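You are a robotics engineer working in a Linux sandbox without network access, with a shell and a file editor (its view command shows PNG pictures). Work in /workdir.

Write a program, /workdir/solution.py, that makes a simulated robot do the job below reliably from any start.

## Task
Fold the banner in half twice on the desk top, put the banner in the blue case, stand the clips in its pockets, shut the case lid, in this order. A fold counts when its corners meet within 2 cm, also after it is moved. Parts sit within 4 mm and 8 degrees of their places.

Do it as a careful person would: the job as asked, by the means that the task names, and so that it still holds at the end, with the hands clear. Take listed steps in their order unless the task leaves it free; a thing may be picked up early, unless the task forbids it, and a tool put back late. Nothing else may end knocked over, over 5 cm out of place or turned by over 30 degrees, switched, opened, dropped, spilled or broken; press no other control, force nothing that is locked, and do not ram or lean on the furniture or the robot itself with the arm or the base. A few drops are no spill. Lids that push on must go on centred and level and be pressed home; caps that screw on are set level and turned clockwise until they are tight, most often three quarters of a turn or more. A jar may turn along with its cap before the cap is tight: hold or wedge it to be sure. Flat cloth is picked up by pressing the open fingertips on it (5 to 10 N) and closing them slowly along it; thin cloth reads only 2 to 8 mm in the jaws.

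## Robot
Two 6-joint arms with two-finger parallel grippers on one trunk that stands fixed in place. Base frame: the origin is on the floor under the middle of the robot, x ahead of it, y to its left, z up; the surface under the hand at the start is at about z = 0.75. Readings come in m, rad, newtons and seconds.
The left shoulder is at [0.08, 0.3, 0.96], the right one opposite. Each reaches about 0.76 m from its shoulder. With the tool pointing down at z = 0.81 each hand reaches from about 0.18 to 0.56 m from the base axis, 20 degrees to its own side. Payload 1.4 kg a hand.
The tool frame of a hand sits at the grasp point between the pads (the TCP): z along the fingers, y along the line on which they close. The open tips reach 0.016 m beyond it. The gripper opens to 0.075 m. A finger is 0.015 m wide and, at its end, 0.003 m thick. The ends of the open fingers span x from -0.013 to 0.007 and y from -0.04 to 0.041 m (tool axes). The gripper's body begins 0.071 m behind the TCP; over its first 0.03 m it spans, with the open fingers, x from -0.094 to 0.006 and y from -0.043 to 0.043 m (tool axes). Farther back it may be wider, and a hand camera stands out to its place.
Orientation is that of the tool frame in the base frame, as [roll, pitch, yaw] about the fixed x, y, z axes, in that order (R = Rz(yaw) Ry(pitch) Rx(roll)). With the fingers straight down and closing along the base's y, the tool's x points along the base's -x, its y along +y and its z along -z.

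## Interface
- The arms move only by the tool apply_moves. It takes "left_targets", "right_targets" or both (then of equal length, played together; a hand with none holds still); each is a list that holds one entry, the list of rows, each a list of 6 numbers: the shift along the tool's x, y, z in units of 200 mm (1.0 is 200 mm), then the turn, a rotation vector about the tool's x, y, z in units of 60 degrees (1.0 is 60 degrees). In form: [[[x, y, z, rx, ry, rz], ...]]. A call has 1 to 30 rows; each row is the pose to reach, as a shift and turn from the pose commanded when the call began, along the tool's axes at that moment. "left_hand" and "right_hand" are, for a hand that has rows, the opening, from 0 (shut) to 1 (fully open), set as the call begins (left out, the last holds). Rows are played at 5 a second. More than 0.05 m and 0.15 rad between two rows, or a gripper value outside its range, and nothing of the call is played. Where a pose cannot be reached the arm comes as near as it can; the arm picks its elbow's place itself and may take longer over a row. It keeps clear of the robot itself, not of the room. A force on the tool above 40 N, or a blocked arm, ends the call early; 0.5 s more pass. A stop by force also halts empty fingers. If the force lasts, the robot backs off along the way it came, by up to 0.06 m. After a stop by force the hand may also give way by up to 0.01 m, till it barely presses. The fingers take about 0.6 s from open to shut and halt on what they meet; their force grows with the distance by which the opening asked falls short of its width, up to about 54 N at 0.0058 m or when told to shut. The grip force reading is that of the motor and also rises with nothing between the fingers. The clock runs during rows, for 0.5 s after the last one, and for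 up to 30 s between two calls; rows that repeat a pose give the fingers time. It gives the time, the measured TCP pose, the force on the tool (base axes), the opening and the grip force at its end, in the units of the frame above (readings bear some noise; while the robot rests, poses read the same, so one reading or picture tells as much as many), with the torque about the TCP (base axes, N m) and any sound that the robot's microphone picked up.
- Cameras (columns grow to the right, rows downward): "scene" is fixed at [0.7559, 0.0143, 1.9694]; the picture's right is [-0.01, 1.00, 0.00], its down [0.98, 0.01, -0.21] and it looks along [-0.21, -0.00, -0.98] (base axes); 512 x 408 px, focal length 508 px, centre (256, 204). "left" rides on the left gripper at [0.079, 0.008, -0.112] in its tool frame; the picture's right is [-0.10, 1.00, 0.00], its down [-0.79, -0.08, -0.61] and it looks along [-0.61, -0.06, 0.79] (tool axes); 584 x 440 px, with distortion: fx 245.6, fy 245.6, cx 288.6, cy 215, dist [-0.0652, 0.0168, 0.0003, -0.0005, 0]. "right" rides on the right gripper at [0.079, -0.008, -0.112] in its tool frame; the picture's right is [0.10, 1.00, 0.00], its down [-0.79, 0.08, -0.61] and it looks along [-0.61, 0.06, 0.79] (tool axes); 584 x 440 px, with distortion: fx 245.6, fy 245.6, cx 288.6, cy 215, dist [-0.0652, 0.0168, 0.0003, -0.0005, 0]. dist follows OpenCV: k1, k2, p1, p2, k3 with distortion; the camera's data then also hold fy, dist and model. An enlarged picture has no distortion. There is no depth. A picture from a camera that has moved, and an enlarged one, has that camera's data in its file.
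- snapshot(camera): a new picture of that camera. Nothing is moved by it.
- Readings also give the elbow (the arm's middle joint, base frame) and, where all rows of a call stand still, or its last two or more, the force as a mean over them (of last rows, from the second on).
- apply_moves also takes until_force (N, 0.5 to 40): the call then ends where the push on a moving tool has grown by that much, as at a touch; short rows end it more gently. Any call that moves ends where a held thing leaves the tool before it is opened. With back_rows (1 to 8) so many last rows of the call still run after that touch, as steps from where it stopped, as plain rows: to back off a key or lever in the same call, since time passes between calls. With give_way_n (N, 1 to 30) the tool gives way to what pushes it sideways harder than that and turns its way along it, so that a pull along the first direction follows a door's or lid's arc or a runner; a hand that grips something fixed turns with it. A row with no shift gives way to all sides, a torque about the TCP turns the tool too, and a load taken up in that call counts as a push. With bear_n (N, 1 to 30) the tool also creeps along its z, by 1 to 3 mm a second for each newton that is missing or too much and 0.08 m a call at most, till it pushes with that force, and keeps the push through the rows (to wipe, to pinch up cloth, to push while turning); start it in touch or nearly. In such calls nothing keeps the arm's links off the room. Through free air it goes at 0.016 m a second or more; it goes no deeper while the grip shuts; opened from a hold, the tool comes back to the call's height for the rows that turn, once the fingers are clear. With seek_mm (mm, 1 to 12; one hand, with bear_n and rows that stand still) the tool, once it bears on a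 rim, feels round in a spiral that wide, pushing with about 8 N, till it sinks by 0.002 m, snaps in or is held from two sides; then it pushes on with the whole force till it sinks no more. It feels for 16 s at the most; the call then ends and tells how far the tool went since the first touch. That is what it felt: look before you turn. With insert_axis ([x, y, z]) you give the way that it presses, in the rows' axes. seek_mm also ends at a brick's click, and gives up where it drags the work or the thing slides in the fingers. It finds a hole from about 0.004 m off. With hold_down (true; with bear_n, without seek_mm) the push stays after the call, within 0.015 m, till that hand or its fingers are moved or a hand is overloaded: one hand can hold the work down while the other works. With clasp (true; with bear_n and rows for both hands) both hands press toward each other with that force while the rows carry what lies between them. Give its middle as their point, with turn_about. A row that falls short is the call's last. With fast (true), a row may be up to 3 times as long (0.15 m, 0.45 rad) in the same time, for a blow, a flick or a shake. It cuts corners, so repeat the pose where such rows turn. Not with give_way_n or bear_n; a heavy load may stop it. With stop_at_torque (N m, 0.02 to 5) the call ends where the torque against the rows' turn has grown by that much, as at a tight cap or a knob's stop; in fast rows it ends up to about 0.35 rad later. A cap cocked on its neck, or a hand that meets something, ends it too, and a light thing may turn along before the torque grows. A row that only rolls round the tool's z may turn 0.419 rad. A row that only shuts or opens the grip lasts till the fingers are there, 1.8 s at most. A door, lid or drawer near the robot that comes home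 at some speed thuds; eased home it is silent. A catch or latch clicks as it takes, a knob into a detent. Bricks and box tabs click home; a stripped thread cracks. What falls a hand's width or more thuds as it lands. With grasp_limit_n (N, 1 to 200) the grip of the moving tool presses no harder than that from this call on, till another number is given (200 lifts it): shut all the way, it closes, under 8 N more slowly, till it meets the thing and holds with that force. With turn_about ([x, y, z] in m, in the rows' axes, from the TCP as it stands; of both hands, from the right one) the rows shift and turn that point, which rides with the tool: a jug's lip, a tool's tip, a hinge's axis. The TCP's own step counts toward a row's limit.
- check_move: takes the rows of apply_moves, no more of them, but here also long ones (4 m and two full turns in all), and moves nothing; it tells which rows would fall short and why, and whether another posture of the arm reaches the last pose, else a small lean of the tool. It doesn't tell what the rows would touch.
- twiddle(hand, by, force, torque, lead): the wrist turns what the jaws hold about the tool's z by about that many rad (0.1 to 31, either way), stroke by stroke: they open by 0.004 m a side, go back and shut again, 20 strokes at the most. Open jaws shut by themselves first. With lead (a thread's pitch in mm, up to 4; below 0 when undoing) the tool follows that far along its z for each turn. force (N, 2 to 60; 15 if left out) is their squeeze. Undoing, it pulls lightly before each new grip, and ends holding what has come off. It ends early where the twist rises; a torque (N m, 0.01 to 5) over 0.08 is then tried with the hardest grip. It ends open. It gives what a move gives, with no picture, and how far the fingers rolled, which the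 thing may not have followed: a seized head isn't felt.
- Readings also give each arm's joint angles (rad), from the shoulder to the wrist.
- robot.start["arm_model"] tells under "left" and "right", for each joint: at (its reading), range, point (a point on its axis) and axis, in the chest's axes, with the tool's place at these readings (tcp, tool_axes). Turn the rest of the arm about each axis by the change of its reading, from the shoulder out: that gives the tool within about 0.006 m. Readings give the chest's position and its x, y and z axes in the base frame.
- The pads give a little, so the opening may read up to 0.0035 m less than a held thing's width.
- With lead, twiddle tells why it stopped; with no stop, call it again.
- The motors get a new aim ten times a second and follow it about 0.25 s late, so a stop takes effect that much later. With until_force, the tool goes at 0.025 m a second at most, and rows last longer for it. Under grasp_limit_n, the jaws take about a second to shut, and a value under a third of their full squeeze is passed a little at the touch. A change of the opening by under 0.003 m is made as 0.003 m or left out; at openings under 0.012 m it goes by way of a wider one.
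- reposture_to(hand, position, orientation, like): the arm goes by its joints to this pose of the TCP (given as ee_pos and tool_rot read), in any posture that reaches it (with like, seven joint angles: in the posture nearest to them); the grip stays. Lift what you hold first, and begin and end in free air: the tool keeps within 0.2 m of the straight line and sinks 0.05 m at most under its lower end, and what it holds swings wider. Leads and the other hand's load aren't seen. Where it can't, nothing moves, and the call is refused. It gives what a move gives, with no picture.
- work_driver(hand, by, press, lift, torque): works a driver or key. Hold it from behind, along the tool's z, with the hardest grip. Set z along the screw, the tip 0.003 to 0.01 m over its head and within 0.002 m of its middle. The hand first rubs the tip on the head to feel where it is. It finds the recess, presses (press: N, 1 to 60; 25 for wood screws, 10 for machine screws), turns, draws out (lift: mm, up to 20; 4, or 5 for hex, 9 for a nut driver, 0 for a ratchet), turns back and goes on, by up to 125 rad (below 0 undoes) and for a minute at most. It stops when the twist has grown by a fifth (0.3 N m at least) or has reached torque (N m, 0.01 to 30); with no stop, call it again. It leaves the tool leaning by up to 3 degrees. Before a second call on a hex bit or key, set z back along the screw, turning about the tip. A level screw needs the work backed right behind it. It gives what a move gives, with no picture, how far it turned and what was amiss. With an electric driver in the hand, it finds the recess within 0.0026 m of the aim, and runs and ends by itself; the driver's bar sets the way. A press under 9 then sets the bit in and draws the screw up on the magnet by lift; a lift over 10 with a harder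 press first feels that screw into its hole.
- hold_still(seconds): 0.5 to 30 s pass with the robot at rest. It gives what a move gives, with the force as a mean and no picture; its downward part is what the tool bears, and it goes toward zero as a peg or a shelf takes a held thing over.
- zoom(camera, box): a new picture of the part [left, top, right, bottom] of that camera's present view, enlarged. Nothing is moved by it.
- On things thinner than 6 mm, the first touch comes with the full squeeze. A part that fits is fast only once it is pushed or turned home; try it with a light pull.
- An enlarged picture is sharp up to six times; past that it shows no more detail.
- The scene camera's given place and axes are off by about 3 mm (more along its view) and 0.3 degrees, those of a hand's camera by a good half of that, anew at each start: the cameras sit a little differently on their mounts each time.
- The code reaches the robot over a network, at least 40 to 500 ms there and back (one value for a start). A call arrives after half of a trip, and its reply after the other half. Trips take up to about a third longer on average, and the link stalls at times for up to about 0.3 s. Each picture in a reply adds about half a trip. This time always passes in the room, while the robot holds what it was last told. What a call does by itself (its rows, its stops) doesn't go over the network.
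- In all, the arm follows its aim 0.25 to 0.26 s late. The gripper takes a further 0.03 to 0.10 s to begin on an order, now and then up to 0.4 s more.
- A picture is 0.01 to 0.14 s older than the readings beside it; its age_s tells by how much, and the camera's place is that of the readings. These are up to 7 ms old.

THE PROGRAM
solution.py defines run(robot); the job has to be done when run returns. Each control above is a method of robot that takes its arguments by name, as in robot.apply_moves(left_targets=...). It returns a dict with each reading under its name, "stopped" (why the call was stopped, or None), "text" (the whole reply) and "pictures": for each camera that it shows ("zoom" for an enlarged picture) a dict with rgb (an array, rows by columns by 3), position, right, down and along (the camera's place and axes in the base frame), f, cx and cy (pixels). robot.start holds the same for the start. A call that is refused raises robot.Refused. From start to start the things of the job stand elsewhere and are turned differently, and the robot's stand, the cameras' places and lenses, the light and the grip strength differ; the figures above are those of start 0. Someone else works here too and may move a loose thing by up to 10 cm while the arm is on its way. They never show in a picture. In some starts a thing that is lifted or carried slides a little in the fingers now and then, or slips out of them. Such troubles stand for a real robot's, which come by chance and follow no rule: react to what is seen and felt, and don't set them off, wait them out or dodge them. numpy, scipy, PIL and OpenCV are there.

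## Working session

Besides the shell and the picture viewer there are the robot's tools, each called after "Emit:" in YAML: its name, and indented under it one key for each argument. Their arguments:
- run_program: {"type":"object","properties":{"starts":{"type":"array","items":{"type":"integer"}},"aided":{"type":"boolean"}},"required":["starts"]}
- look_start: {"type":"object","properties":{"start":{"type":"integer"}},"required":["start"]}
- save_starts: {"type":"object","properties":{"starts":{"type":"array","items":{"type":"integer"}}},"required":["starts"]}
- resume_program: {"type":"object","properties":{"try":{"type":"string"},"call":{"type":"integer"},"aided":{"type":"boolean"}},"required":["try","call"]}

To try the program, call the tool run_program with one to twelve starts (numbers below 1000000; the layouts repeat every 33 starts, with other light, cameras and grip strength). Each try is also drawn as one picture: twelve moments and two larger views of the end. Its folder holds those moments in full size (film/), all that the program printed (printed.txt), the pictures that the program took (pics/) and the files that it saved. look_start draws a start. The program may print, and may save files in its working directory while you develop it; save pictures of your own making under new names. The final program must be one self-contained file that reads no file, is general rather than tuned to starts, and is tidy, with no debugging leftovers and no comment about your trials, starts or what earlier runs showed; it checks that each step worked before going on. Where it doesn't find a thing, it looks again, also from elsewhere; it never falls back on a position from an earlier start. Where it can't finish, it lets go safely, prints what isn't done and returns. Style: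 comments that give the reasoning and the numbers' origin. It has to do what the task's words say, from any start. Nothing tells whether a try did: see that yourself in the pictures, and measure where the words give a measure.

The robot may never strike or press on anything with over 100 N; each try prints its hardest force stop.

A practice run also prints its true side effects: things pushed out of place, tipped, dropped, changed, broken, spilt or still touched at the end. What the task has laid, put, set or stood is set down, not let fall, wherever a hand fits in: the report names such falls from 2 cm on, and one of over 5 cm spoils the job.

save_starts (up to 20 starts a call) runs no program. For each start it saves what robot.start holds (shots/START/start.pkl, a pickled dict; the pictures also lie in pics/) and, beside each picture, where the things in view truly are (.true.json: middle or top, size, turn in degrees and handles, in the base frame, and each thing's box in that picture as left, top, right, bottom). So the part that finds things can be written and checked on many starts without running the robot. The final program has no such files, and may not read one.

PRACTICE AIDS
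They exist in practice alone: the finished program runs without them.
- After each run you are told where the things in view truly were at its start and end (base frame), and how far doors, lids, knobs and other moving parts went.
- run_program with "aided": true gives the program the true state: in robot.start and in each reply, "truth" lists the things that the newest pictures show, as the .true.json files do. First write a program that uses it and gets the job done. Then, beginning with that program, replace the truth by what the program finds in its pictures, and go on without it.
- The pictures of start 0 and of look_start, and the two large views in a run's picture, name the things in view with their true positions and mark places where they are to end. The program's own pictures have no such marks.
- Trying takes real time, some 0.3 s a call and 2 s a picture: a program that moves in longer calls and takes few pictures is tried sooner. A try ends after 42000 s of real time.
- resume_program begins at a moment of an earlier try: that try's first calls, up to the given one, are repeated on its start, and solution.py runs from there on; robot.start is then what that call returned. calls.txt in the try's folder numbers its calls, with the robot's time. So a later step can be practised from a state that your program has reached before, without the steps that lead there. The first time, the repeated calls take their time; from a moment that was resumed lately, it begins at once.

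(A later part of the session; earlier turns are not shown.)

```bash
cd /workdir && cat src/48_crew.py src/50_cloth.py
```

```text
# ---------------------------------------------------------------------------------------------
# Getting about
# ---------------------------------------------------------------------------------------------

TRAVEL_HEIGHT = 0.14  # of the TCP, clear of the case's walls, the clips and the crumpled banner


def raised(pose, by):
    return pose[0] + UP * by, pose[1]


class Crew:
    """Arms and eyes together: what every step of the job builds on."""

    def __init__(self, arms, eyes):
        self.arms, self.eyes = arms, eyes

    @property
    def case(self):
        return self.eyes.case

    @property
    def edge(self):
        """The desk's near edge, which the case stands a little way behind."""
        return self.eyes.first_case.place[0] - 0.175

    def route(self, hand, goal, height, pace):
        """Rows to a goal: up, round and down, drawn back toward the robot as far as the open lid requires."""
        start = self.arms.aim[hand]

        def aloft(pose, back):
            point = np.append(pose[0][:2], max(pose[0][2], DESK_Z + height))
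            if back == 0:
                return within_reach(hand, (point, pose[1]), ELBOW_BENT)
            out = point[:2] - ARM_ROOT[hand]
            point[:2] -= unit(out) * np.clip(norm(out) - 0.28, 0, back)
            return upright(hand, point, yaw_of(pose[1]))

        def leg(a, b, speed, between=blend):
            count = int(np.ceil(stride(a, b) / (ROW_TIME * min(speed, pace)) - 0.01))
            return [within_reach(hand, between(a, b, step / count)) for step in range(1, count + 1)]

        best, most = None, -np.inf
        enough = min(0.035, *(self.case.clearance(hand, pose, walls=False) - 0.003 for pose in (start, goal)))
        for back in (0, 0.06, 0.12, 0.2, 0.3):
            corners = [start, aloft(start, 0), aloft(start, back), aloft(goal, back), aloft(goal, 0), goal]
            # The arm trails its rows and so cuts corners, which matters most on the way up and down.
            rows = leg(*corners[0:2], 0.22) + leg(*corners[1:3], 0.3)
            rows += leg(*corners[2:4], 0.42, lambda a, b, share: swung(hand, a, b, share))
            rows += leg(*corners[3:5], 0.3) + leg(*corners[4:6], 0.18) + [within_reach(hand, goal)]
            room = min(self.case.clearance(hand, pose, walls=False) for pose in rows)
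            if room > most:
                best, most = rows, room
            if room >= enough:
                break
        if most < 0.015: log('TIGHT ROUTE', hand, round(most, 3), round(enough, 3))
        return best

    def travel(self, goals, gaps=None, height=TRAVEL_HEIGHT, wait=0, pace=0.5):
        rows = {hand: self.route(hand, goal, height, pace) for hand, goal in goals.items()}
        return self.arms.play(self.in_turn(rows) if len(rows) == 2 else rows, gaps, wait)

    def in_turn(self, rows):
        """Both hands' rows, with one hand setting off later if the arms would otherwise meet on the way."""
        def room(rows):
            count = max(map(len, rows.values()))
            return min(between_arms({hand: poses[min(k, len(poses) - 1)] for hand, poses in rows.items()}) for k in range(count))

        orders = [{**rows, hand: [self.arms.aim[hand]] * delay + rows[hand]} for delay in (0, 3, 6, 12, 24) for hand in HANDS]
        return max(orders, key=lambda order: round(min(room(order), ARM_ROOM + 0.01), 2))

    def park(self, hands=HANDS):
        """Draw the hands back; should that be stopped, they go one by one."""
        for group in [hands] + [[hand] for hand in 2 * tuple(hands)]:
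            away = {hand: PARKED[hand] for hand in group if stride(self.arms.aim[hand], PARKED[hand]) > 0.01}
            if away:
                self.travel(away)
        for hand in hands:
            if stride(self.arms.aim[hand], PARKED[hand]) > 0.01:
                raise Trouble(f"the {hand} arm is blocked")
            self.arms.regain(hand)

    def other_views(self):
        """Pictures of the desk from the hands, for what the scene camera doesn't show. They start and end parked."""
        for hand, ys in (("left", (0.55, 0.25)), ("right", (-0.4, -0.1))):
            for y in ys:
                self.arms.go(hand, looking_pose(hand, at([0.25, y], 0.28), at([0.48, y], 0)), speed=0.3, wait=1)
                camera = self.eyes.from_hand(hand)
                self.arms.go(hand, PARKED[hand], speed=0.3)
                yield camera

    def locate_case(self):
        """Find the case: where it was, else anywhere, else with the hands' cameras."""
        eyes = self.eyes
        if self.case and eyes.check_case(self.case):
            return
        if not (eyes.find_case(eyes.scene()) or any(map(eyes.find_case, self.other_views()))):
            raise Trouble("the open case is not to be seen")
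# ---------------------------------------------------------------------------------------------
# Handling cloth
# ---------------------------------------------------------------------------------------------

PINCH_DEPTH = 0.02  # the arm gives about 0.4 N for each millimetre, so this presses with some 8 N
LAYER = 0.002  # what each layer adds to a stack's height
SWING = 0.115  # of a shake: about the longest row that the arm takes
HANG_BACK = 0.065  # the banner hangs this far before the place to which its lower edge is drawn
# Kinds of pinch: the angle from a tip's inward direction at which the fingers best close, how far off that they may be,
# and what a radian off costs. Closing along an edge raises a pleat, which runs in from that edge as a fold does.
ROUGH = (0.0, 1.4, 1.0)
SPIKE = (np.pi / 2, 1.6, 1.5)
PLEAT = (np.pi / 2, 0.25, 5.0)
SCOOP = (0.0, 0.1, 0.0)
MIDDLE = (np.pi / 2, 0.1, 0.0)
PLEAT_INSET = 0.016  # the fingers' middle keeps this far inside an edge along which they close
# Openings: a small pinch takes no other layer of a heap along, a larger one more surely raises a loop from flat cloth.
ON_HEAP, ON_TIP, ON_FLAT, ON_PACKET = 0.04, 0.048, 0.06, 0.07


class Pinch:
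    """A way for a hand to pinch the cloth at a tip of its outline.

    One fingertip stands on the cloth, the other on the desk just outside it. The hand follows inward as they close,
    so the first stays where it is and the second pushes all layers up between them.
    Closing across a tip, the hand stays where it is.
    """

    def __init__(self, hand, tip, yaw, tilt, opening, stack):
        self.hand, self.tip, self.yaw, self.tilt, self.opening, self.stack = hand, tip, yaw, tilt, opening, stack
        closing = across(heading(yaw))
        self.closing = closing if closing @ tip.inward >= 0 else -closing
        straight = self.closing @ tip.inward
        self.scoop = min(1.0, np.sqrt(2) * straight) if straight > 0.25 else 0.0
        aside = min(PLEAT_INSET / np.sin(tip.angle / 2), 0.024) * (tip.inward - straight * self.closing)
        # The outer finger starts 7 mm outside the edge that it pushes.
        self.inset = self.scoop * (opening / 2 - 0.007) * self.closing + aside
        self.sweep = self.scoop * opening / 2 * self.closing
        self.cost, self.slip, self.shift, self.depth = 0.0, np.zeros(2), np.zeros(2), 0.0

    @property
    def anchor(self):
        """The place on the cloth that the fingertips hold."""
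        return self.tip.place + self.inset + self.sweep + self.slip

    def keep_behind(self, edge):
        """Move in so that no finger goes over the desk's edge, where it would catch. Returns by how much."""
        short = max(0.0, edge + 0.015 + abs(self.closing[0]) * self.opening / 2 - self.tip.place[0] - self.inset[0])
        self.inset = self.inset + [short, 0]
        return short

    def pose(self, rise, shift=(0, 0), shut=0.0):
        """The pose with the fingertips this far above the desk, once the fingers have shut by that share."""
        # The inner fingertip stands higher by the stack, so that the outer one stays on the desk under all layers.
        lean = self.scoop * self.stack / max(self.opening * (1 - shut), 0.02)
        axes = turn(np.append(-across(self.closing), 0) * lean) @ tool(self.yaw, self.tilt)
        return at(self.tip.place + self.inset + shift + shut * self.sweep, rise) - TIP * axes[:, 2], axes


class Grasp:
    """Both hands holding the banner: their axes in a lane along x, how far left of its middle each is, the cloth's drop."""

    def __init__(self, axes, lefts, drop):
        self.axes, self.lefts, self.drop = axes, lefts, drop

    @classmethod
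    def of(cls, pinches, drop):
        """The grasp that keeps these pinches as they are to the cloth."""
        end = Lane.behind([p.tip for p in pinches])
        return cls({p.hand: tool(p.yaw - end.slant, p.tilt) for p in pinches},
                   {p.hand: (p.anchor - end.origin) @ end.left - 0.001 * SIDE[p.hand] for p in pinches}, drop)

    @property
    def span(self):
        return self.lefts["left"] - self.lefts["right"]

    def spanning(self, span):
        return Grasp(self.axes, {hand: left + SIDE[hand] * (span - self.span) / 2 for hand, left in self.lefts.items()}, self.drop)

    def turned(self, slant):
        return {hand: yawed(slant) @ axes for hand, axes in self.axes.items()}

    def poses(self, lane, ahead, height):
        return both_at({hand: at(lane.point(ahead, left), height) for hand, left in self.lefts.items()}, self.turned(lane.slant))


class ClothPlanner(Crew):
    """Chooses pinches and lanes that the arms can manage. Costs count roughly in radians of awkwardness."""

    def pinch_choices(self, hand, tip, opening, kind=None, layers=1):
        """The pinches that the arm can make at a tip, best first. A narrow tip is simply taken between the fingers."""
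        best, leeway, price = kind or (ROUGH if tip.angle > np.radians(50) else SPIKE)
        out, choices = outward(hand, tip.place), []
        askews = [askew for askew in np.arange(-7, 9) * np.pi / 16 if abs(abs(askew) - best) < leeway]
        for askew, side in product(askews, (-1, 1)):
            yaw, off = out + wrap(bearing(tip.inward) + askew + side * np.pi / 2 - out), abs(askew) - best
            for tilt in (0, 0.15, 0.3, 0.45, 0.6, 0.75, -0.2, -0.4) if abs(yaw - out) < JOINT_HIGH[5] else ():
                pinch = Pinch(hand, tip, yaw, tilt, opening, layers * LAYER)
                pinch.cost = price * abs(off) + 0.2 * abs(yaw - out) + 2 * abs(tilt) + 40 * pinch.keep_behind(self.edge)
                if self.can_make(pinch):
                    choices.append(pinch)
        return sorted(choices, key=lambda pinch: pinch.cost)

    def can_make(self, pinch):
        hand, down = pinch.hand, pinch.pose(0)
        return (all(joint_room(hand, *pose) > 0.08 for pose in (pinch.pose(-0.015, shut=1), pinch.pose(0.04), down))
                and off_trunk(hand, pinch.pose(-PINCH_DEPTH)) > TRUNK_ROOM - 0.005 and self.case.clearance(hand, down) > 0.01
                and off_desk(hand, down) > 0.008
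                and min(self.case.clearance(hand, pose, walls=False) for pose in (down, pinch.pose(0.1))) > 0.03)

    def pairs(self, tips, *how):
        """The two hands' pinches at these tips that leave room between the arms, best first, one for each pair of yaws."""
        choices, yaws = [self.pinch_choices(hand, tip, *how) for hand, tip in zip(HANDS, tips)], set()
        for pair in sorted(product(*choices), key=pinching_cost)[:1500]:
            if (pair[0].yaw, pair[1].yaw) not in yaws and all(
                    between_arms({p.hand: p.pose(rise, shut=shut) for p in pair}) > ARM_ROOM for rise, shut in ((0, 1), (0.05, 0))):
                yaws.add((pair[0].yaw, pair[1].yaw))
                yield pair

    def best_pair(self, ends, *how):
        """The best pinches at any of these pairs of tips, or None."""
        return min((pair for tips in ends for pair in islice(self.pairs(tips, *how), 1)), key=pinching_cost, default=None)

    def lanes(self, widths, depth, slants, backs=(0.06,)):
        """Lanes between the case and the row of clips for a cloth with this near and far width and this depth.

        It stays behind the desk's edge by one of backs, and as far from the robot's beam, which the hands' cameras would meet.
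        """
        beside, lanes = self.case.place[1] + CASE_HALF, []
        for slant, back in product(slants, backs):
            spots = np.array([Lane([0, 0], slant).point(ahead, side * width / 2) for ahead, width in zip((0, depth), widths) for side in (1, -1)])
            for apart in np.arange(0.025, max(0.59 - np.ptp(spots[:, 1]), 0.05), 0.03):
                origin = [max(self.edge, 0.23) + back, beside + apart] - spots.min(0)
                lanes.append(Lane(origin, slant, 12 * max(0.0, 0.08 - apart) + 0.2 * abs(slant)))
        return sorted(lanes, key=lambda lane: lane.cost)

    def strain(self, grasp, lane, ahead, height):
        """What a station costs: much where room is lacking, and a little where the hands have to leave the grasp's axes."""
        poses = grasp.poses(lane, ahead, height)
        lacks, bent = [ARM_ROOM - between_arms(poses)], 0.0
        for hand, axes in grasp.turned(lane.slant).items():
            pose = poses[hand]
            lacks += [TRUNK_ROOM - off_trunk(hand, pose), 0.012 - off_desk(hand, pose), 0.1 * (0.05 - joint_room(hand, *pose)),
                      0.03 - self.case.clearance(hand, pose, walls=False), 0.015 - self.case.clearance(hand, pose)]
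            bent += norm(turn_between(pose[1], axes))
        return 200 * np.maximum(lacks, 0).sum() + bent * (1.5 if height < 0.03 else 0.2)

    def best_lane(self, grasp, lanes, stations, onward, least=np.inf):
        """The cheapest lane, or None if none costs under least, and its cost.

        For a lane, stations gives those on the way to it, and onward the cost of the next step there.
        """
        best = None
        for lane in lanes:
            cost = lane.cost
            for station in stations(lane):
                cost += self.strain(grasp, *station) if cost < least else 0
            cost += onward(lane) if cost < least else 0
            if cost < least:
                best, least = lane, cost
        return best, least


def pinching_cost(pinches):
    return sum(pinch.cost for pinch in pinches) if pinches else 10.0


class ClothHands(ClothPlanner):
    """The moves that spreading, folding and stowing have in common."""

    def holds(self, hand, least=0.0004):
        """Shut on nothing the jaws read up to 1 mm, mostly 0; a layer adds about 0.8 mm."""
        return least < self.arms.gap(hand) < 0.025

    def look(self):
        self.park()
        views = map(self.eyes.banner, chain([None], self.other_views()))
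        view = next((view for view in views if view.found), None)
        if view is None:
            raise Trouble("the banner is not to be seen on the desk")
        dbg_view(view, self)
        return view

    def pinch(self, pinches, flat=False, depth=PINCH_DEPTH):
        """Make these pinches; one that comes up empty is made once more, larger. Returns whether all hold."""
        arms, open_hands = self.arms, list(pinches)
        if self.travel({p.hand: p.pose(0.04) for p in pinches}, {p.hand: p.opening for p in pinches}, 0.12, wait=1):
            return False
        for _ in range(2):
            if self._press_and_close(open_hands, depth):
                return False
            open_hands = [p for p in open_hands if not self.holds(p.hand, 0.0011)]
            if not open_hands:
                return True
            for p in open_hands:
                vars(p).update(vars(Pinch(p.hand, p.tip, p.yaw, p.tilt, min(p.opening + 0.015, FULL_GAP), p.stack)))
                p.inset = p.inset + (0 if flat else 0.012) * p.tip.inward
                p.keep_behind(self.edge)
            arms.grip({p.hand: p.opening for p in open_hands})
            arms.follow({p.hand: [p.pose(0.04)] for p in open_hands}, 0.1, wait=1)
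        return False

    def press(self, pinches, depth, shut=0.0):
        """Press the fingertips down from just above. Returns why it was stopped, if it was."""
        arms = self.arms
        stopped = arms.follow({p.hand: [p.pose(0.014, shut=shut)] for p in pinches}, 0.1, wait=1)
        for p in pinches:
            # Going on the same way, the joints keep the same lag, so what is off here can be taken out on the way down.
            lag = p.pose(0.014, shut=shut)[0] - arms.pose(p.hand)[0]
            p.shift, p.depth = lag[:2], depth - min(lag[2], 0)
        return stopped or arms.follow({p.hand: [p.pose(-p.depth, p.shift, shut)] for p in pinches}, 0.07)

    def slide_fingers(self, pinches, shares):
        """Shut the pressing fingers by each of these shares in turn. Returns why it was stopped, if it was."""
        for share in shares:
            stopped = self.arms.play({p.hand: [p.pose(-p.depth, p.shift, share)] for p in pinches},
                                     {p.hand: p.opening * (1 - share) for p in pinches}, grasp_limit_n=30)
            # Cloth that shifts between the fingers is reported as lost; whether it is shows in the end.
            if stopped and "left the tool" not in stopped:
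                return stopped
        return None

    def _press_and_close(self, pinches, depth):
        arms, stopped = self.arms, self.press(pinches, depth)
        if stopped:
            return stopped
        for p in pinches:
            p.slip = (arms.pose(p.hand)[0] - p.pose(0)[0])[:2]
        dbg_pinch(self, pinches, 'press')
        stopped = self.slide_fingers(pinches, (1 / 3, 2 / 3, 1))
        dbg_pinch(self, pinches, 'shut')
        arms.follow({p.hand: [p.pose(0.025, shut=1)] for p in pinches}, 0.12, {p.hand: 0 for p in pinches}, wait=1,
                    despite=FALSE_ALARMS + ("left the tool",))
        dbg_pinch(self, pinches, 'up')
        return stopped

    def release(self, ways, opening=0.06):
        """Open the fingers, each hand going its way meanwhile so that the pinched loop can unroll there, and lift them."""
        arms, starts = self.arms, dict(self.arms.aim)
        for share in (0.5, 1):
            # Where the closing line slopes, the hand rises by what the lower finger would sink.
            shifts = {hand: share * opening / 2 * np.append(way, abs(starts[hand][1][2, 1])) for hand, way in ways.items()}
            arms.play({hand: [within_reach(hand, (starts[hand][0] + shift, starts[hand][1]), ELBOW_BENT)] for hand, shift in shifts.items()},
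                      dict.fromkeys(ways, share * opening), despite=FALSE_ALARMS + ("left the tool",))
        arms.follow({hand: [within_reach(hand, raised(arms.aim[hand], 0.05), ELBOW_BENT)] for hand in ways}, 0.1)

    def let_go(self):
        """Set down what the hands hold, in the middle of the free desk if it hangs from them, and draw them back."""
        arms = self.arms
        holding = [hand for hand in HANDS if self.holds(hand)]
        if any(fingertips(arms.pose(hand))[2] > DESK_Z + 0.045 for hand in holding):
            self.park([hand for hand in HANDS if hand not in holding])
            lane = Lane([max(self.edge + 0.1, 0.32), self.case.place[1] + 0.38], 0.0)
            height = max(arms.aim[hand][0][2] for hand in holding) - DESK_Z
            grasp = Grasp(dict.fromkeys(HANDS, POINTING_DOWN), {hand: 0.11 * SIDE[hand] for hand in HANDS}, height)
            path = [grasp.poses(lane, 0.12 * (1 - share), share * height + 0.015) for share in (0.8, 0.4, 0)]
            arms.follow({hand: [poses[hand] for poses in path] for hand in holding}, 0.2)
        shut = [hand for hand in HANDS if arms.gap(hand) < 0.025 and stride(arms.aim[hand], PARKED[hand]) > 0.01]
        if shut:
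            arms.grip(dict.fromkeys(shut, 0.04))
        self.park()

    def carry(self, stations, speed=0.2, **options):
        """Both hands through a list of pairs of poses. Returns whether both still hold."""
        stopped = self.arms.follow({hand: [station[hand] for station in stations] for hand in HANDS}, speed, **options)
        return not stopped and all(map(self.holds, HANDS))

    def span(self):
        return norm(fingertips(self.arms.pose("left")) - fingertips(self.arms.pose("right")))

    def hang(self, grasp, lane, ahead, height):
        """Lift what both hands hold off the desk to a station, turning the pair as they go. Returns whether they hold."""
        starts = [fingertips(self.arms.aim[hand]) for hand in HANDS]
        middle, slant = (starts[0] + starts[1]) / 2, wrap(bearing(starts[0] - starts[1]) - np.pi / 2)
        goal = at(lane.point(ahead, np.mean(list(grasp.lefts.values()))), height)
        spans = [norm((starts[0] - starts[1])[:2]), grasp.span]
        before = {hand: yawed(-slant) @ self.arms.aim[hand][1] for hand in HANDS}
        stations = []
        for share in np.linspace(0, 1, 7)[1:]:
            # The pair turns before it is high, where the forearms would be in each other's way.
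            turned = min(1.0, 1.5 * share)
            way = Lane((middle + (goal - middle) * share)[:2], slant + (lane.slant - slant) * turned)
            axes = {hand: turn(turn_between(before[hand], grasp.axes[hand]) * turned) @ before[hand] for hand in HANDS}
            lefts = {hand: SIDE[hand] * np.interp(share, [0, 1], spans) / 2 for hand in HANDS}
            stations.append(Grasp(axes, lefts, 0).poses(way, 0, middle[2] - DESK_Z + (goal[2] - middle[2]) * share**0.8))
        return self.carry(stations, 0.25)

    def shake(self, swings):
        """Rows to and fro are near the second sway of the hanging cloth: it whips, and layers that cling fall open."""
        rows = {hand: [within_reach(hand, (self.arms.aim[hand][0] + swing * share, self.arms.aim[hand][1]))
                       for share in (1, 0) * 5] for hand, swing in swings.items()}
        return not self.arms.play(rows, wait=8) and all(map(self.holds, swings))

    def shake_out(self, lane):
        return self.shake({hand: np.append(SWING * lane.ahead - 0.005 * SIDE[hand] * lane.left, -0.02) for hand in HANDS})
```

```bash
cd /workdir && cat src/55_spread.py src/65_stow.py; cat dev/dbg.py; cat dev/r.sh dev/b.sh
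```

```text
# ---------------------------------------------------------------------------------------------
# Spreading the banner out
# ---------------------------------------------------------------------------------------------

DIAGONAL = np.hypot(LONG, SHORT)
GRIP_INSET = 0.02  # a pinched corner is held about this far in
DROPS = {LONG: SHORT - GRIP_INSET, DIAGONAL: LONG * SHORT / DIAGONAL}
APEX_ASIDE = (LONG**2 - SHORT**2) / (2 * DIAGONAL)  # of the free corners from the diagonal's middle
PLEAT_HEIGHT = 0.022  # of the cloth that stands between the fingers
HEM = 0.042  # a pleat this far behind a corner leaves the corner itself free
BEAM_X = 0.163  # the front of the beam that carries the arms


def length_held(span):
    """Which of the banner's lengths is taken to lie between hands that have it taut this far apart."""
    return DIAGONAL if span > LONG - 0.01 else LONG


class Spreader(ClothHands):
    """Opens the heap out: by a corner, then by the diagonal, then by a long side.

    Each time the banner is hung and laid down again, the part that hung lowest trails behind, smooth and easy to take.
    """

    def __init__(self, arms, eyes):
        super().__init__(arms, eyes)
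        self.flat_lane, self.tried = None, []

    def take_any(self, view):
        """Pinch the tip that is most like a corner. Returns the hand that holds it, or None."""
        def unlikeness(tip):
            return tip.angle - 5 * norm(tip.place - view.middle)

        tips = sorted(view.tips, key=unlikeness)[:4] + [view.tip_toward([-1, side]) for side in (-1, 0, 1)]
        choices = [choice for tip, hand in product(tips, HANDS) for choice in self.pinch_choices(hand, tip, ON_HEAP)[:1]]
        # A tip that has been tried in vain gives way to another.
        pinch = min(choices, default=None, key=lambda choice: unlikeness(choice.tip) + 0.3 * choice.cost + 0.3 * (choice.hand == "right")
                    + sum(norm(choice.tip.place - place) < 0.03 for place in self.tried))
        if pinch is None:
            raise Trouble("the banner is out of reach")
        self.tried.append(pinch.tip.place)
        return pinch.hand if self.pinch([pinch]) else None

    def take_trailing(self, hand, expected, most_unlike):
        """Pinch the corner that trails about there, while the other hand keeps its hold. Returns whether that worked."""
        other = self.arms.aim[OTHER[hand]]

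        def unlikeness(tip):
            return 10 * norm(tip.place - expected.place) + abs(wrap(bearing(tip.inward) - bearing(expected.inward))) + max(tip.angle - 1.7, 0)

        def tip_in(view):
            dbg_view(view, self)
            tips = view.tips + [view.tip_toward(-expected.inward)] if view.found else []
            return min((tip for tip in tips if view.seen[tip.index] and unlikeness(tip) < most_unlike), key=unlikeness, default=None)

        self.park([hand])
        tip = tip_in(self.eyes.banner())
        if tip is None:
            # The arm that holds may hide it from the scene camera.
            above = at(np.maximum(expected.place - [0.03, 0], [0.29, -1]), 0.2)
            hovers = [upright(hand, above, outward(hand, above) + twist) for twist in (0, 0.4, -0.4, 0.8, -0.8)]
            hover = max(hovers, key=lambda pose: round(min(between_arms({hand: pose, OTHER[hand]: other}), 2 * ARM_ROOM), 2))
            if not self.travel({hand: hover}, {hand: FULL_GAP}, 0.12, wait=2):
                tip = tip_in(self.eyes.banner_near(hand, expected.place, LAYER, 0.22))
        if tip is None:
            return False
        log('trailing', hand[0], 'exp', mm(expected.place), 'off', mm(tip.place - expected.place), 'from holder', mm(norm(tip.place - other[0][:2])), round(unlikeness(tip), 1))
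        choices = [choice for choice in self.pinch_choices(hand, tip, ON_TIP)[:40] if all(
            between_arms({hand: choice.pose(rise), OTHER[hand]: other}) > ARM_ROOM for rise in (0, 0.1))]
        return bool(choices) and self.pinch(choices[:1])

    def take_tail(self, holder):
        """Hung by any point, the banner's lowest point is a corner: lay that down sideways for the other hand to take."""
        arms, way = self.arms, np.array([0.0, SIDE[holder]])
        # Clear of the case, and where one hand can hold it high and the other reach it.
        beside = self.case.place[1]
        y = max(beside + 0.19, -0.13) if holder == "left" else np.clip(beside + 0.4, 0.03, 0.22)
        place = np.array([max(self.edge + 0.12, 0.36), y])

        def station(point, height, lean=0.0):
            # Leaning the way it goes, the hand leaves room over the tail.
            axes = turn(np.append(across(way), 0) * lean) @ tool(outward(holder, point))
            return fingertips_at(holder, at(point, height), axes)

        midway = (fingertips(arms.aim[holder])[:2] + place + 0.1 * way) / 2
        if arms.go(holder, station(midway, 0.3), station(place, 0.53), speed=0.3, wait=2):
            return False
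        if not self.shake({holder: np.append(SWING * way, -0.03)}):
            return False
        dbg_hung(self, 'single', holder)
        path = [station(place + along * way, height, lean) for along, height, lean in ((0.1, 0.42, 0), (0.26, 0.28, 0.3), (0.38, 0.2, 0.6))]
        if arms.go(holder, *path, speed=0.3) or not self.holds(holder):
            return False
        return self.take_trailing(OTHER[holder], Tip.square(place + 0.04 * way, way), 3.2)

    @property
    def overhang(self):
        """How far before the desk's edge the banner is let down."""
        return min((self.edge - BEAM_X) * 0.6, 0.05)

    def hanging_lane(self):
        """Where the banner can hang and be shaken clear of the case and of the robot."""
        return Lane([max(self.edge + 0.07, 0.31), max(self.case.place[1] + 0.39, 0.0)], 0.0)

    def stretch(self, grasp):
        """Lift the banner with both hands and draw it taut. Returns the grasp as it is then, or None."""
        lane, height = self.hanging_lane(), grasp.drop + 0.06
        if not self.hang(grasp, lane, -HANG_BACK, height):
            return None
        # The arms are soft: where the hands no longer follow, the cloth is taut.
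        while grasp.span < DIAGONAL and grasp.span - self.span() < 0.022:
            grasp = grasp.spanning(grasp.span + 0.025)
            if not self.carry([grasp.poses(lane, -HANG_BACK, height)], 0.1):
                return None
        log('taut', mm(self.span() - 0.008)); dbg_hung(self, 'taut')
        return grasp.spanning(self.span() - 0.008)

    def stretch_corners(self, span):
        """The same for hands that hold a corner each and start this far apart."""
        aim = self.arms.aim
        slant = bearing(aim["left"][0] - aim["right"][0]) - np.pi / 2
        # Hands that point nearly along their arms take least room; a twisted grip does no harm at this stage.
        axes = {hand: tool(np.clip(wrap(yaw_of(aim[hand][1]) - slant) + 0.4 * SIDE[hand], -0.7, 0.7) - 0.4 * SIDE[hand]) for hand in HANDS}
        grasp = self.stretch(Grasp(axes, {hand: SIDE[hand] * span / 2 for hand in HANDS}, DROPS[LONG]))
        return grasp and Grasp(axes, grasp.lefts, DROPS[length_held(grasp.span)])

    def leave_to(self, holder):
        """The other hand lets go of the hanging banner."""
        self.arms.grip({OTHER[holder]: 0.05})
        self.park([OTHER[holder]])

    def take_diagonal(self, holder):
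        """Each hand in turn takes the lowest corner, till the two hold opposite ones. Returns the grasp, or None."""
        # Good holds on the diagonal measured 0.46 to 0.49 m; in the end a worse one will do.
        for least in (0.45, 0.44, 0.41, 0.0):
            grasp = self.take_tail(holder) and self.stretch_corners(0.33)
            if not grasp or grasp.span > least:
                return grasp
            holder = OTHER[holder]
            self.leave_to(holder)

    def ease_when_flat(self, lane):
        """What it costs to take the banner, to turn it over and to fold it, where it lies in a lane."""
        return sum(pinching_cost(self.best_pair([lane.sides(ahead, LONG)], ON_FLAT, PLEAT)) for ahead in (HEM, SHORT / 2))

    def plan_lay(self, grasp):
        """The best lane in which to lay the banner down, away from the robot."""
        held, backs = length_held(grasp.span), (0.035, 0.06, 0.085)
        if held == LONG and self.flat_lane:
            return self.flat_lane
        lanes = self.lanes((LONG, LONG) if held == LONG else (0, grasp.span), grasp.drop, [0.0], backs)
        lane, cost = self.best_lane(grasp, lanes, lambda lane: [(lane, grasp.drop, 0.012)], self.ease_when_flat if held == LONG else lambda lane: 0)
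        log('lane', mm(lane.origin), round(lane.slant, 2), 'cost', round(cost, 1))
        self.flat_lane = lane if held == LONG else self.flat_lane
        return lane

    def lay(self, grasp):
        """Shake the banner and lay it down. Returns the lane, or None.

        Its lower edge goes down between the robot and the desk and is drawn up over the desk's edge,
        which opens corners that are bent under.
        """
        lane, drop = self.plan_lay(grasp), grasp.drop
        aloft = Lane([self.hanging_lane().origin[0], lane.origin[1]], 0.0)
        if not (self.carry([grasp.poses(aloft, -HANG_BACK, drop + 0.07)]) and self.shake_out(aloft)):
            return None
        dbg_hung(self, 'shaken')
        brink = self.edge - lane.origin[0]
        gap = brink - self.overhang
        stations = [(gap, drop - 0.08), (brink + 0.05, drop - 0.11), (0.6 * drop, 0.07), (drop - 0.035, 0.03), (drop, 0.012)]
        laid = (self.carry([grasp.poses(lane, gap, drop + 0.04)], 0.12, wait=5)
                and self.carry([grasp.poses(lane, *station) for station in stations], [0.12, 0.12, 0.15, 0.12, 0.08]))
        return lane if laid else None

    def upper_corner(self, lane):
        """For the banner laid down by its diagonal: the hand on whose side the upper layer's free corner lies, and about where.

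        Only one face is printed, with a stripe along each short side, so just one of the two layers shows a stripe:
        the upper one if the middle, where they overlap, shows print too.
        """
        view = self.eyes.banner()
        if view.found:
            lane = Lane(lane.point(lane.local(view.line - lane.origin)[:, 0].min()), lane.slant)
        striped = max(HANDS, key=lambda hand: view.printed(lane, (0, 0.1), sorted([0.02 * SIDE[hand], 0.25 * SIDE[hand]])))
        # The middle's share of print measured over 0.16 on the front and under 0.02 on the back.
        hand = striped if view.printed(lane, (0.13, 0.3), (-0.08, 0.08)) > 0.07 else OTHER[striped]
        dbg_view(view, self); log('upper', hand, 'striped', striped, round(view.printed(lane, (0.13, 0.3), (-0.08, 0.08)), 2))
        return hand, Tip.square(lane.point(0.015, SIDE[hand] * APEX_ASIDE), lane.ahead)

    def open_out(self, view):
        """Take the heap up and lay it down by a long side. A hand that took the lower layer's corner would twist it."""
        holder = self.take_any(view)
        grasp = holder and self.take_diagonal(holder)
        for _ in range(3):
            lane = grasp and self.lay(grasp)
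            if not lane:
                break
            if length_held(grasp.span) == LONG:
                self.release(dict.fromkeys(HANDS, 0.6 * lane.ahead), 0.05)
                break
            taker, corner = self.upper_corner(lane)
            self.release({taker: 0.6 * lane.ahead}, 0.05)
            grasp = self.take_trailing(taker, corner, 2.4) and self.stretch_corners(0.27)
            if grasp and grasp.span < SHORT + 0.01:
                self.leave_to(OTHER[taker])
                grasp = self.take_diagonal(OTHER[taker])
        self.let_go()

    def turn_over(self, pinches):
        """Lay the banner down anew by a pleat behind each near corner, so that its far edge trails and is drawn flat.

        A pinched corner stays creased; these are only turned up in a hem, which falls open when it next hangs.
        """
        grasp = self.pinch(pinches, flat=True) and self.stretch(Grasp.of(pinches, SHORT - HEM - PLEAT_HEIGHT))
        lane = grasp and self.lay(grasp)
        if lane:
            self.release(dict.fromkeys(HANDS, lane.ahead), 0.04)
        self.let_go()
        return bool(lane)

    def measure(self, slant=0.0):
        """The banner as a sheet, from a picture that it fills."""
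        line = self.look().line
        low, high = line.min(0) - 0.03, line.max(0) + 0.03
        return Sheet(BannerView(self.eyes.desk(low, high), low, high), slant)

    @staticmethod
    def is_open(sheet):
        """Whether the banner lies in one layer but for its edges, with a long side toward the robot."""
        return (sheet.view.area > 0.55 * LONG * SHORT and -0.06 < sheet.width - LONG < 0.02
                and all(55 < np.degrees(corner.angle) < 130 for corner in sheet.near))

    @staticmethod
    def is_smooth(sheet, most_lack):
        """Whether its near edge has its whole length and two whole corners."""
        return sheet.width > LONG - 0.012 and all(corner.lack < most_lack and 80 < np.degrees(corner.angle) < 103 for corner in sheet.near)

    def spread(self, rounds, make_room):
        """Returns the sheet once both long edges in turn have lain smooth toward the robot, or None."""
        turns, smooth, self.tried = 0, False, []
        for _ in range(rounds):
            make_room()
            sheet = self.measure(); dbg_sheet(self, sheet)
            # Blur takes up to 5 mm off a whole corner; one that is turned in lacks 11 mm or more.
            was_smooth, smooth = smooth, self.is_open(sheet) and self.is_smooth(sheet, 0.007 + 0.001 * turns)
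            if smooth and was_smooth and sheet.depths.min() > SHORT - HEM - 0.03 or dbg_enough(self, sheet, turns):
                return sheet
            pinches = turns < 6 and self.is_open(sheet) and self.best_pair([sheet.on_sides(HEM)], ON_FLAT, PLEAT)
            log('ROUND', 'turn' if pinches else 'diagonal', smooth)
            if pinches:
                turns, smooth = turns + 1, self.turn_over(pinches) and smooth
            else:
                turns, smooth = 0, False
                self.open_out(self.look())
        return None
# ---------------------------------------------------------------------------------------------
# Putting the banner in the case
# ---------------------------------------------------------------------------------------------


class Stower(Folder):
    """Takes the packet by the middle of a short side, all layers together, and draws it into the case."""

    def stow(self, packet):
        """The packet's lane leads toward the case, with the crease ahead. Returns whether it is in."""
        self.locate_case()
        arms, case = self.arms, self.case
        pinch = self.packet_pinch(packet.ends(packet.depth)[0])
        log('STOW', pinch and (mm(pinch.tip.place), pinch.tilt))
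        if pinch is None or not self.pinch([pinch]):
            return False
        dbg_hung(self, 'lifted')
< truncated lines 273-281 >
            return False
        dbg_hung(self, 'over')
        arms.go("right", station(rest, CASE_FLOOR + 0.012), speed=0.05)
        self.release({"right": -0.8 * across(heading(case.yaw))})
        self.park()
        return self.stowed()

    def stowed(self):
        """Whether the banner lies within the walls and clear of the pockets."""
        eyes = self.eyes
        self.locate_case()
        low, high = self.case.place - 0.2, self.case.place + [0.2, 0.3]
        view = BannerView(eyes.desk(low, high), low, high, 0.015)
        dbg_view(view, self)
        if not view.found:
            return False
        local = self.case.local(np.column_stack([view.line, np.zeros(len(view.line))]))
        log('STOWED x', mm([local[:, 0].min(), local[:, 0].max()]), 'y', mm([local[:, 1].min(), local[:, 1].max()]))
        dbg_fold(self, 3, Lane([0, 0], 0))
        return local[:, 0].min() > DIVIDER_X[0] - 0.003 and np.abs(local[:, :2]).max() < CASE_HALF
import time as _time, pickle as _pickle
_T0=_time.time()
_A=[None]
def log(*x):
    t=_A[0].state['time'] if _A[0] else 0
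    with open('log.txt','a') as f: print(f"[{t}|{_time.time()-_T0:.0f}]",*x,file=f)
def thing(r,name): return [t for t in r.get('truth',[]) if t['name']==name]
def show(a,tag,hands=HANDS):
    _A[0]=a
    for h in hands:
        p,R=a.pose(h)
        log(tag,h[0],p.round(3),'err',np.round((p-a.aim[h][0])*1000).astype(int),np.round(np.degrees(turn_between(a.aim[h][1],R))).astype(int),'F',a.state[h+'_force'],'gap',a.gap(h),(a.state['stopped'] or '')[:90])
def mm(v): return str(np.round(np.asarray(v)*1000).astype(int).tolist()).replace(' ','')
def corners(r):
    t=thing(r,'banner')
    return np.array(t[0]['own_corners']) if t else None
def ban(r,tag=''):
    t=thing(r,'banner')
    if t:
        C=np.array(t[0]['own_corners'])
        log('  ban',tag,mm(C-[0,0,.75]),t[0].get('lies_open'),mm(t[0]['top_z']-.75),mm([norm(C[i]-C[(i+1)%4]) for i in range(4)])); return C
def hung(s,tag,hand='left'):
    s.eyes.robot.snapshot(camera='scene'); C=corners(s.eyes.robot.last)
    if C is not None and tag in('single','taut'): log('  ',tag,[mm(np.linalg.norm(C-fingertips(s.arms.pose(h)),axis=1)/10) for h in ([hand] if tag=='single' else HANDS)])
    elif C is not None: log('  ',tag,mm((C-s.arms.pose(hand)[0])/10),mm([norm(C[i]-C[(i+1)%4]) for i in range(4)]))
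def proj0(c,p):
    d=np.array(p)-c['position']; z=d@c['along']
    return np.array([c['cx']+c['f']*(d@c['right'])/z,c['cy']+c['f']*(d@c['down'])/z])
def zoom_at(robot,c,p,half):
    u=proj0(c,p); r=half*c['f']/((np.array(p)-c['position'])@c['along'])
    box=[max(0,int(u[0]-r)),max(0,int(u[1]-r)),min(512,int(u[0]+r)),min(408,int(u[1]+r))]
    return robot.zoom(camera='scene',box=box)
def lean(hand,p,yaw=None,tmin=0.0,room=0.2):
    o=outward(hand,p)
    for t in np.arange(tmin,1.5,0.05):
        R=tool(o if yaw is None else yaw,t,o)
        if joint_room(hand,np.array(p),R)>room: return np.array(p),R
    log('unreachable',hand,p); return np.array(p),tool(o if yaw is None else yaw,0.6,o)
import re as _re
CAP=[400]
class TimeUp(BaseException): pass
class Spy:
    "keeps the truth of the last picture"
    def __init__(s,r): s.r=r; s.start=r.start; s.last=r.start; s.Refused=r.Refused; s.n=0; s.t=0; s.ex=''
    def __getattr__(s,k):
        f=getattr(s.r,k)
        def g(*a,**kw):
            out=f(*a,**kw); s.n+=1
            s.t=out.get('time',getattr(s,'t',0))
            if out.get('pictures'): s.last=out
            if out.get('stopped'): log('STOP',out['stopped'].split(';')[0].replace('stopped in ','').replace('the force on the tool passed its limit at','FORCE')[:70],*([] if 'left the tool' in out['stopped'] else [(out[h+'_ee_pos'],out[h+'_force'],np.round(out[h+'_joint angles'],2).tolist(),len(kw.get(h+'_targets',[[]])[0]),np.round(kw.get(h+'_targets',[[[0]]])[0][-1],2).tolist()) for h in HANDS if h+' hand' in out['stopped']]))
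            if k not in('snapshot','zoom'):
                ex=[l for l in out.get('text','').splitlines() if l.strip() and not _re.match(r'(time|left_|right_|chest|stopped)',l) and 'stopped in row' not in l and 'joints allow' not in l and 'stops so far' not in l]
                if ex and ' '.join(ex)!=getattr(s,'ex',''): s.ex=' '.join(ex); log('TEXT',s.n,s.ex[:330])
            if s.t>CAP[0]: raise TimeUp()
            return out
        return g
def run(robot):
    import traceback
    try: main(Spy(robot))
    except TimeUp: log('TIME UP')
    except Exception: log(traceback.format_exc()[-900:])
_N=[0]
def save_view(v,label=''):
    im=np.ascontiguousarray(v.camera.sample(v.camera.rgb,v.chart.points)[...,::-1])
    px=lambda p:tuple(int(round(x)) for x in ((p-v.chart.low)/v.chart.cell)[::-1])
    if v.found:
        for p in v.line[::3]: cv2.circle(im,px(p),0,(0,255,0),-1)
        for t in v.tips:
            col=(0,255,255)
            for e in t.edges: cv2.line(im,px(t.place),px(t.place+e*0.02),col,1)
            cv2.putText(im,f'{np.degrees(t.angle):.0f}',px(t.place-0.016*t.inward),0,0.6,col,2)
    cv2.putText(im,label+f' A={v.area:.3f}',(3,im.shape[0]-8),0,0.7,(255,255,255),2)
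    _N[0]+=1; cv2.imwrite(f'view{_N[0]:02d}.jpg',im)
CK={}
def checkpoint(tag,a,e,extra=None):
    A={k:v for k,v in vars(a).items() if k!='robot'}; A['state']={k:v for k,v in a.state.items() if k not in('pictures','truth')}
    E={k:v for k,v in vars(e).items() if k not in('robot','arms','overview','case','first_case')}
    ov=dict(vars(e.overview)); ov['rgb']=e.overview.rgb.shape
    _pickle.dump(dict(n=a.robot.n,A=A,E=E,ov=ov,case=vars(e.case),first=vars(e.first_case),extra=extra,t=a.robot.t),open(f'ck_{tag}.pkl','wb'))
    log('checkpoint',tag,a.robot.n)
def restore(robot):
    import base64
    cks=[_pickle.loads(base64.b64decode(v)) for v in CK.values()]
    c=min(cks,key=lambda c:abs(c['t']-robot.start['time'])); log('restored',c['n'],c['t'],robot.start['time'])
    def mk(cls,d): o=cls.__new__(cls); vars(o).update(d); return o
    a=mk(Arms,c['A']); a.robot=robot; e=mk(Eyes,c['E']); e.robot,e.arms=robot,a
    e.overview=mk(Camera,c['ov']); e.overview.rgb=np.zeros(c['ov']['rgb'],np.uint8); e.case=mk(Case,c['case']); e.first_case=mk(Case,c['first'])
    robot.n=c['n']; _A[0]=a; robot.extra=c['extra']
    return a,e
def begin(robot):
    if CK and robot.start.get('time',1)>0: return restore(robot)
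    a=Arms(robot); _A[0]=a; e=Eyes(robot,a)
    a.follow({k:[(a.aim[k][0]+[0,0,0.04],a.aim[k][1]),PARKED[k]] for k in HANDS},speed=0.4)
    Crew(a,e).locate_case(); calibrate(e); checkpoint('cal',a,e)
    return a,e
def start_no():
    import os,re
    return os.getcwd()
def which(robot):
    "layout number from the truth"
    b=thing(robot.start,'banner')[0]['own_corners'][0]
    return min(LAYOUTS,key=lambda k:norm(np.array(LAYOUTS[k])-b))
def tclips(robot): log('  true',[(t['centre'],t['yaw'],t['tilt']) for t in robot.last.get('truth',[]) if 'clip' in t['name'] or t['name']=='blue case'])
LAYOUTS={0: [0.41, 0.13, 0.774], 1: [0.371, 0.095, 0.752], 2: [0.264, 0.204, 0.766], 3: [0.355, 0.111, 0.76], 4: [0.384, 0.037, 0.776], 5: [0.43, -0.028, 0.779], 6: [0.461, 0.215, 0.751], 7: [0.455, 0.172, 0.764], 8: [0.339, 0.218, 0.768], 9: [0.455, 0.103, 0.768], 10: [0.451, 0.269, 0.766], 11: [0.374, 0.198, 0.764], 12: [0.416, 0.285, 0.763], 13: [0.463, 0.358, 0.768], 14: [0.434, 0.213, 0.751], 15: [0.409, 0.361, 0.765], 16: [0.43, -0.039, 0.76], 17: [0.359, 0.042, 0.765], 18: [0.434, 0.183, 0.754], 19: [0.412, 0.157, 0.77], 20: [0.351, 0.272, 0.754], 21: [0.394, 0.184, 0.766], 22: [0.449, 0.252, 0.764], 23: [0.359, 0.181, 0.765], 24: [0.354, 0.311, 0.776], 25: [0.341, 0.253, 0.765], 26: [0.44, 0.336, 0.768], 27: [0.438, 0.376, 0.759], 28: [0.355, 0.179, 0.762], 29: [0.404, -0.034, 0.76], 30: [0.4, 0.203, 0.773], 31: [0.424, 0.162, 0.751], 32: [0.388, 0.235, 0.758]}
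def dbg_view(v,s): save_view(v); ban(s.eyes.robot.last)
def dbg_hung(s,*a): hung(s,*a)
_V={}
def dbg_near(v,hand): _V[hand]=v
def dbg_corner(ex,c,hand):
    v=_V[hand]
    log('  corner',hand[0],'exp',mm(ex.place),'got',c and (mm(c.place-ex.place),mm(c.missing)))
    im=np.ascontiguousarray(v.camera.sample(v.camera.rgb,v.chart.points)[...,::-1])
    px=lambda p:tuple(int(round(x)) for x in ((p-v.chart.low)/v.chart.cell)[::-1])
    if v.found:
        for p in v.line[v.seen][::3]: cv2.circle(im,px(p),0,(0,255,0),-1)
    cv2.circle(im,px(ex.place),2,(255,255,0),-1)
    if c: cv2.circle(im,px(c.place),2,(0,0,255),-1)
    _N[0]+=1; cv2.imwrite(f'corner{_N[0]:02d}.jpg',im)
def dbg_pinch(s,ps,tag):
    a=s.arms
    for p in ps:
        q,R=a.pose(p.hand); t=fingertips((q,R))-fingertips(p.pose(0))
        p.note=(getattr(p,'note','') if tag!='press' else '')+f" {tag} {1000*t[:2]@p.closing:.0f},{1000*t[:2]@across(p.closing):.0f},{1000*t[2]:.0f}"
        if tag=='up': log('pinch',p.hand[0],mm(p.tip.place),f'ang {np.degrees(p.tip.angle):.0f} yaw {np.degrees(p.yaw):.0f} tilt {p.tilt:.1f} askew {np.degrees(np.arccos(min(1,p.closing@p.tip.inward))):.0f}',p.note,'gap',a.gap(p.hand))
        if tag=='up': s.eyes.robot.snapshot(camera=p.hand)
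def inlane(C,lane): return mm([[*lane.local(c[:2]-lane.origin),c[2]-.75] for c in C])
def dbg_release(s,tag,lane,places):
    a=s.arms
    if tag in('down','open','pinched'):
        for h in HANDS:
            if stride(a.aim[h],PARKED[h])>.01: s.eyes.robot.snapshot(camera=h)
    C=corners(s.eyes.robot.last)
    if tag=='down': log('  tips',[(inlane([fingertips(a.pose(h))],lane),places and mm(lane.local(fingertips(a.pose(h))[:2]-places[h])),round(np.degrees(yaw_of(a.pose(h)[1])-lane.slant)),round(float(np.arccos(-a.pose(h)[1][2,2])),2)) for h in HANDS])
    if C is not None: log('  ',tag,inlane(C,lane))
def truth_now(s):
    s.eyes.robot.snapshot(camera='scene'); return corners(s.eyes.robot.last)
def dbg_halves(s,tag,lane):
    C=truth_now(s)
    if C is None: return
    m=(fingertips(s.arms.pose('left'))+fingertips(s.arms.pose('right')))/2
    log('  ',tag,mm([[*lane.local((c-m)[:2]),(c-m)[2]] for c in C]),'span',mm(s.span()))
def dbg_single(s,hand,lane):
    C=truth_now(s); s.eyes.robot.snapshot(camera=hand)
    if C is None: return
    m=fingertips(s.arms.pose(hand)); log('   hung1',mm([[*lane.local((c-m)[:2]),(c-m)[2]] for c in C]),'gap',s.arms.gap(hand))
def dbg_fold(s,n,lane):
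    C=corners(s.eyes.robot.last)
    if C is None: return True
    if n==1:
        i=np.argsort(C[:,:2]@lane.left); e=[]
        for k in (i[2:],i[:2]):
            k=k[np.argsort(C[k,2])]; e.append(C[k[1]]-C[k[0]])
        worst=max(map(norm,e)); log('FOLD1 true',mm(worst),'top-bottom l,r',[mm([*lane.local(x[:2]),x[2]]) for x in e],inlane(C,lane))
    else:
        worst=max(norm(p-q) for p in C for q in C); log('FOLD%d true'%n,mm(worst),inlane(C,lane))
    checkpoint(f'fold{n}',s.arms,s.eyes,(lane.origin,lane.slant))
    s.worst=worst
    if n<3:
        save_view(lane.view,f"{s.arms.state['time']:.0f} F{n} {1000*worst:.0f}")
        for k in ([0,1] if n==1 else [int(lane.near[1].place[0]<lane.near[0].place[0])]): shot2(s.eyes,lane.near[k],f'{s.arms.state["time"]:.0f} F{n} {1000*worst:.0f}')
    return worst<(.06 if n==1 else .09)
def dbg_pocket(s,pocket):
    T=s.eyes.robot.last.get('truth',[]); c=[t for t in T if t['name']=='blue case']
    cl=[t for t in T if 'clip' in t['name']]
    if cl:
        q=s.arms.pose('right')[0]; t=min(cl,key=lambda t:norm(np.array(t['centre'])-q))
        o=np.array(c[0]['centre'][:2]) if c else s.case.place
        log('    true',mm(np.array(t['centre'])-[o[0]+POCKET_X,o[1]+pocket,.769]),t['yaw'],t['tilt'],c and (c[0]['centre'][:2],c[0]['yaw']),'F',s.arms.state['right_force'])
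def dbg_steps(s,pocket,steps):
    if not getattr(s,'stepwise',False): yield steps; return
    for part in (steps[:2],steps[2:3],steps[3:4],steps[4:]):
        yield part
        if part[-1] is not steps[-1]: s.eyes.robot.snapshot(camera='right'); dbg_pocket(s,pocket)
def dbg_lid(s,tag,shift):
    s.eyes.robot.snapshot(camera='right'); a=s.arms
    log('lid',tag,'shift',mm(shift),'err',mm(a.pose('right')[0]-a.aim['right'][0]),'gap',a.gap('right'),a.state['right_force'],[(t['name'],t.get('now'),t.get('centre')) for t in s.eyes.robot.last.get('truth',[]) if t['name'] in('case lid','blue case')])
def dbg_seated(s,pocket):
    cam=s.eyes.from_hand('right'); case=s.eyes.case_from('right',cam); dbg_pocket(s,pocket)
    if case: seated_in(cam,*case,pocket)
_K=[0]
def shot(e,hand,p,r,tag):
    "zoomed picture round p with the true corners drawn in"
    robot=e.robot
    if hand=='scene':
        cam=e.scene(box_corners(np.array(p)-[r,r,0],np.array(p)+[r,r,0.01]))
    else:
        a=e.arms; c0=e.from_hand(hand); u=np.clip(c0.pixels(np.array(p)),r,[584-r,440-r])
        cam=Camera(robot.zoom(camera=hand,box=[int(u[0]-r),int(u[1]-r),int(u[0]+r),int(u[1]+r)])['pictures']['zoom'])
        (ra,rx),(pt,ax)=a.reading(hand),a.pose(hand)
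        cam=cam.moved(np.append(pt-ra,turn_between(rx,ax)),ra); cam=cam.moved((e.mount_error[hand].reshape(2,3)@ax.T).ravel(),pt)
    im=np.clip(cam.rgb[...,::-1]*1.4,0,255).astype(np.uint8).copy(); C=ban(robot.last,tag)
    for c in ([] if C is None else C):
        u,v=(tuple(int(x) for x in np.clip(cam.pixels(q),-999,1999)) for q in (c,at(c,0))); cv2.circle(im,u,3,(0,0,255),-1); cv2.line(im,u,v,(0,255,0),1)
    cv2.putText(im,tag,(3,22),0,.7,(0,255,255),2); _K[0]+=1; cv2.imwrite(f'shot{_K[0]:02d}.jpg',im); return C
def shot2(e,t,tag):
    global log
    keep,log=log,lambda *x:None
    try: shot(e,'scene',at(t.place+0.025*t.inward,0),0.06,tag)
    finally: log=keep
def dbg_view(v,s): save_view(v,f"{s.arms.state['time']:.0f}")
def dbg_sheet(s,sheet):
    C=corners(s.eyes.robot.last)
    if C is None or sheet.view.area<.06: return
    i=np.argsort(C[:,:2]@sheet.ahead); out=[]
    for k in (i[:2],i[2:]):
        for j in k[np.argsort(-C[k,:2]@sheet.left)]: out.append(f'{j}:'+mm([*sheet.local(C[j,:2]-sheet.origin),C[j,2]-.75]))
    log('  TRUE',' '.join(out))
def dbg_enough(s,sheet,turns): return turns>=getattr(s,'enough',9) and s.is_open(sheet)
def dbg_keel(s,tag,strip):
    o=strip.point(0.1); cam=s.eyes.scene(box_corners(at(o,0)-[.17,.25,0],at(o,0)+[.17,.25,.01])); C=corners(s.eyes.robot.last)
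    _K[0]+=1; im=np.clip(cam.rgb[...,::-1]*1.3,0,255).astype(np.uint8).copy(); cv2.putText(im,tag,(3,22),0,.7,(0,255,255),2); cv2.imwrite(f'shot{_K[0]:02d}.jpg',im)
    if C is not None: log('  keel',tag,inlane(C,strip),[s.arms.gap(h) for h in HANDS])
#!/bin/bash
# r.sh eN ckfile... : build with embedded checkpoints
cd /workdir; E=$1; shift; cat src/*.py dev/dbg.py dev/$E.py > solution.py
python3 - "$@" <<'P'
import sys,base64,pickle
with open('solution.py','a') as f:
    for p in sys.argv[1:]:
        b=open(p,'rb').read(); c=pickle.loads(b); print(p,'call',c['n'],'t',c['t'])
        f.write(f"CK[{p!r}]={base64.b64encode(b)!r}\n")
P
python3 -m py_compile solution.py && echo built
#!/bin/bash
cd /workdir; cat src/*.py dev/dbg.py dev/$1.py > solution.py; python3 -m py_compile solution.py && echo built
```

```bash
cd /workdir && sed -n 14,32p src/65_stow.py; dev/r.sh e24 runs/031_start7/ck_flat.pkl
```

```text
        log('STOW', pinch and (mm(pinch.tip.place), pinch.tilt))
        if pinch is None or not self.pinch([pinch]):
            return False
        dbg_hung(self, 'lifted')
        # Where the fingers are when the packet's middle is at the case's; the pinched loop is shorter by what it stands up.
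        rest = LONG / 4 - 0.005 - (pinch.anchor - packet.origin) @ packet.ahead

        def station(y, height):
            return fingertips_at("right", case.point([BAY_X, y, height]), yawed(case.yaw) @ turn([0.2, 0, 0]) @ tool(0, 0.25))

        start = case.local(at(pinch.anchor, 0))[1]
        path = [station(max(start - 0.04, 0.19), 0.08), station(0.14, 0.095), station(0.08, 0.09), station(0.02, 0.065), station(rest - 0.01, 0.055)]
        if arms.go("right", *path, speed=0.1, wait=1) or not self.holds("right"):
            return False
        dbg_hung(self, 'over')
        arms.go("right", station(rest, CASE_FLOOR + 0.012), speed=0.05)
        self.release({"right": -0.8 * across(heading(case.yaw))})
        self.park()
        return self.stowed()
runs/031_start7/ck_flat.pkl call 381 t 614.2
built
```

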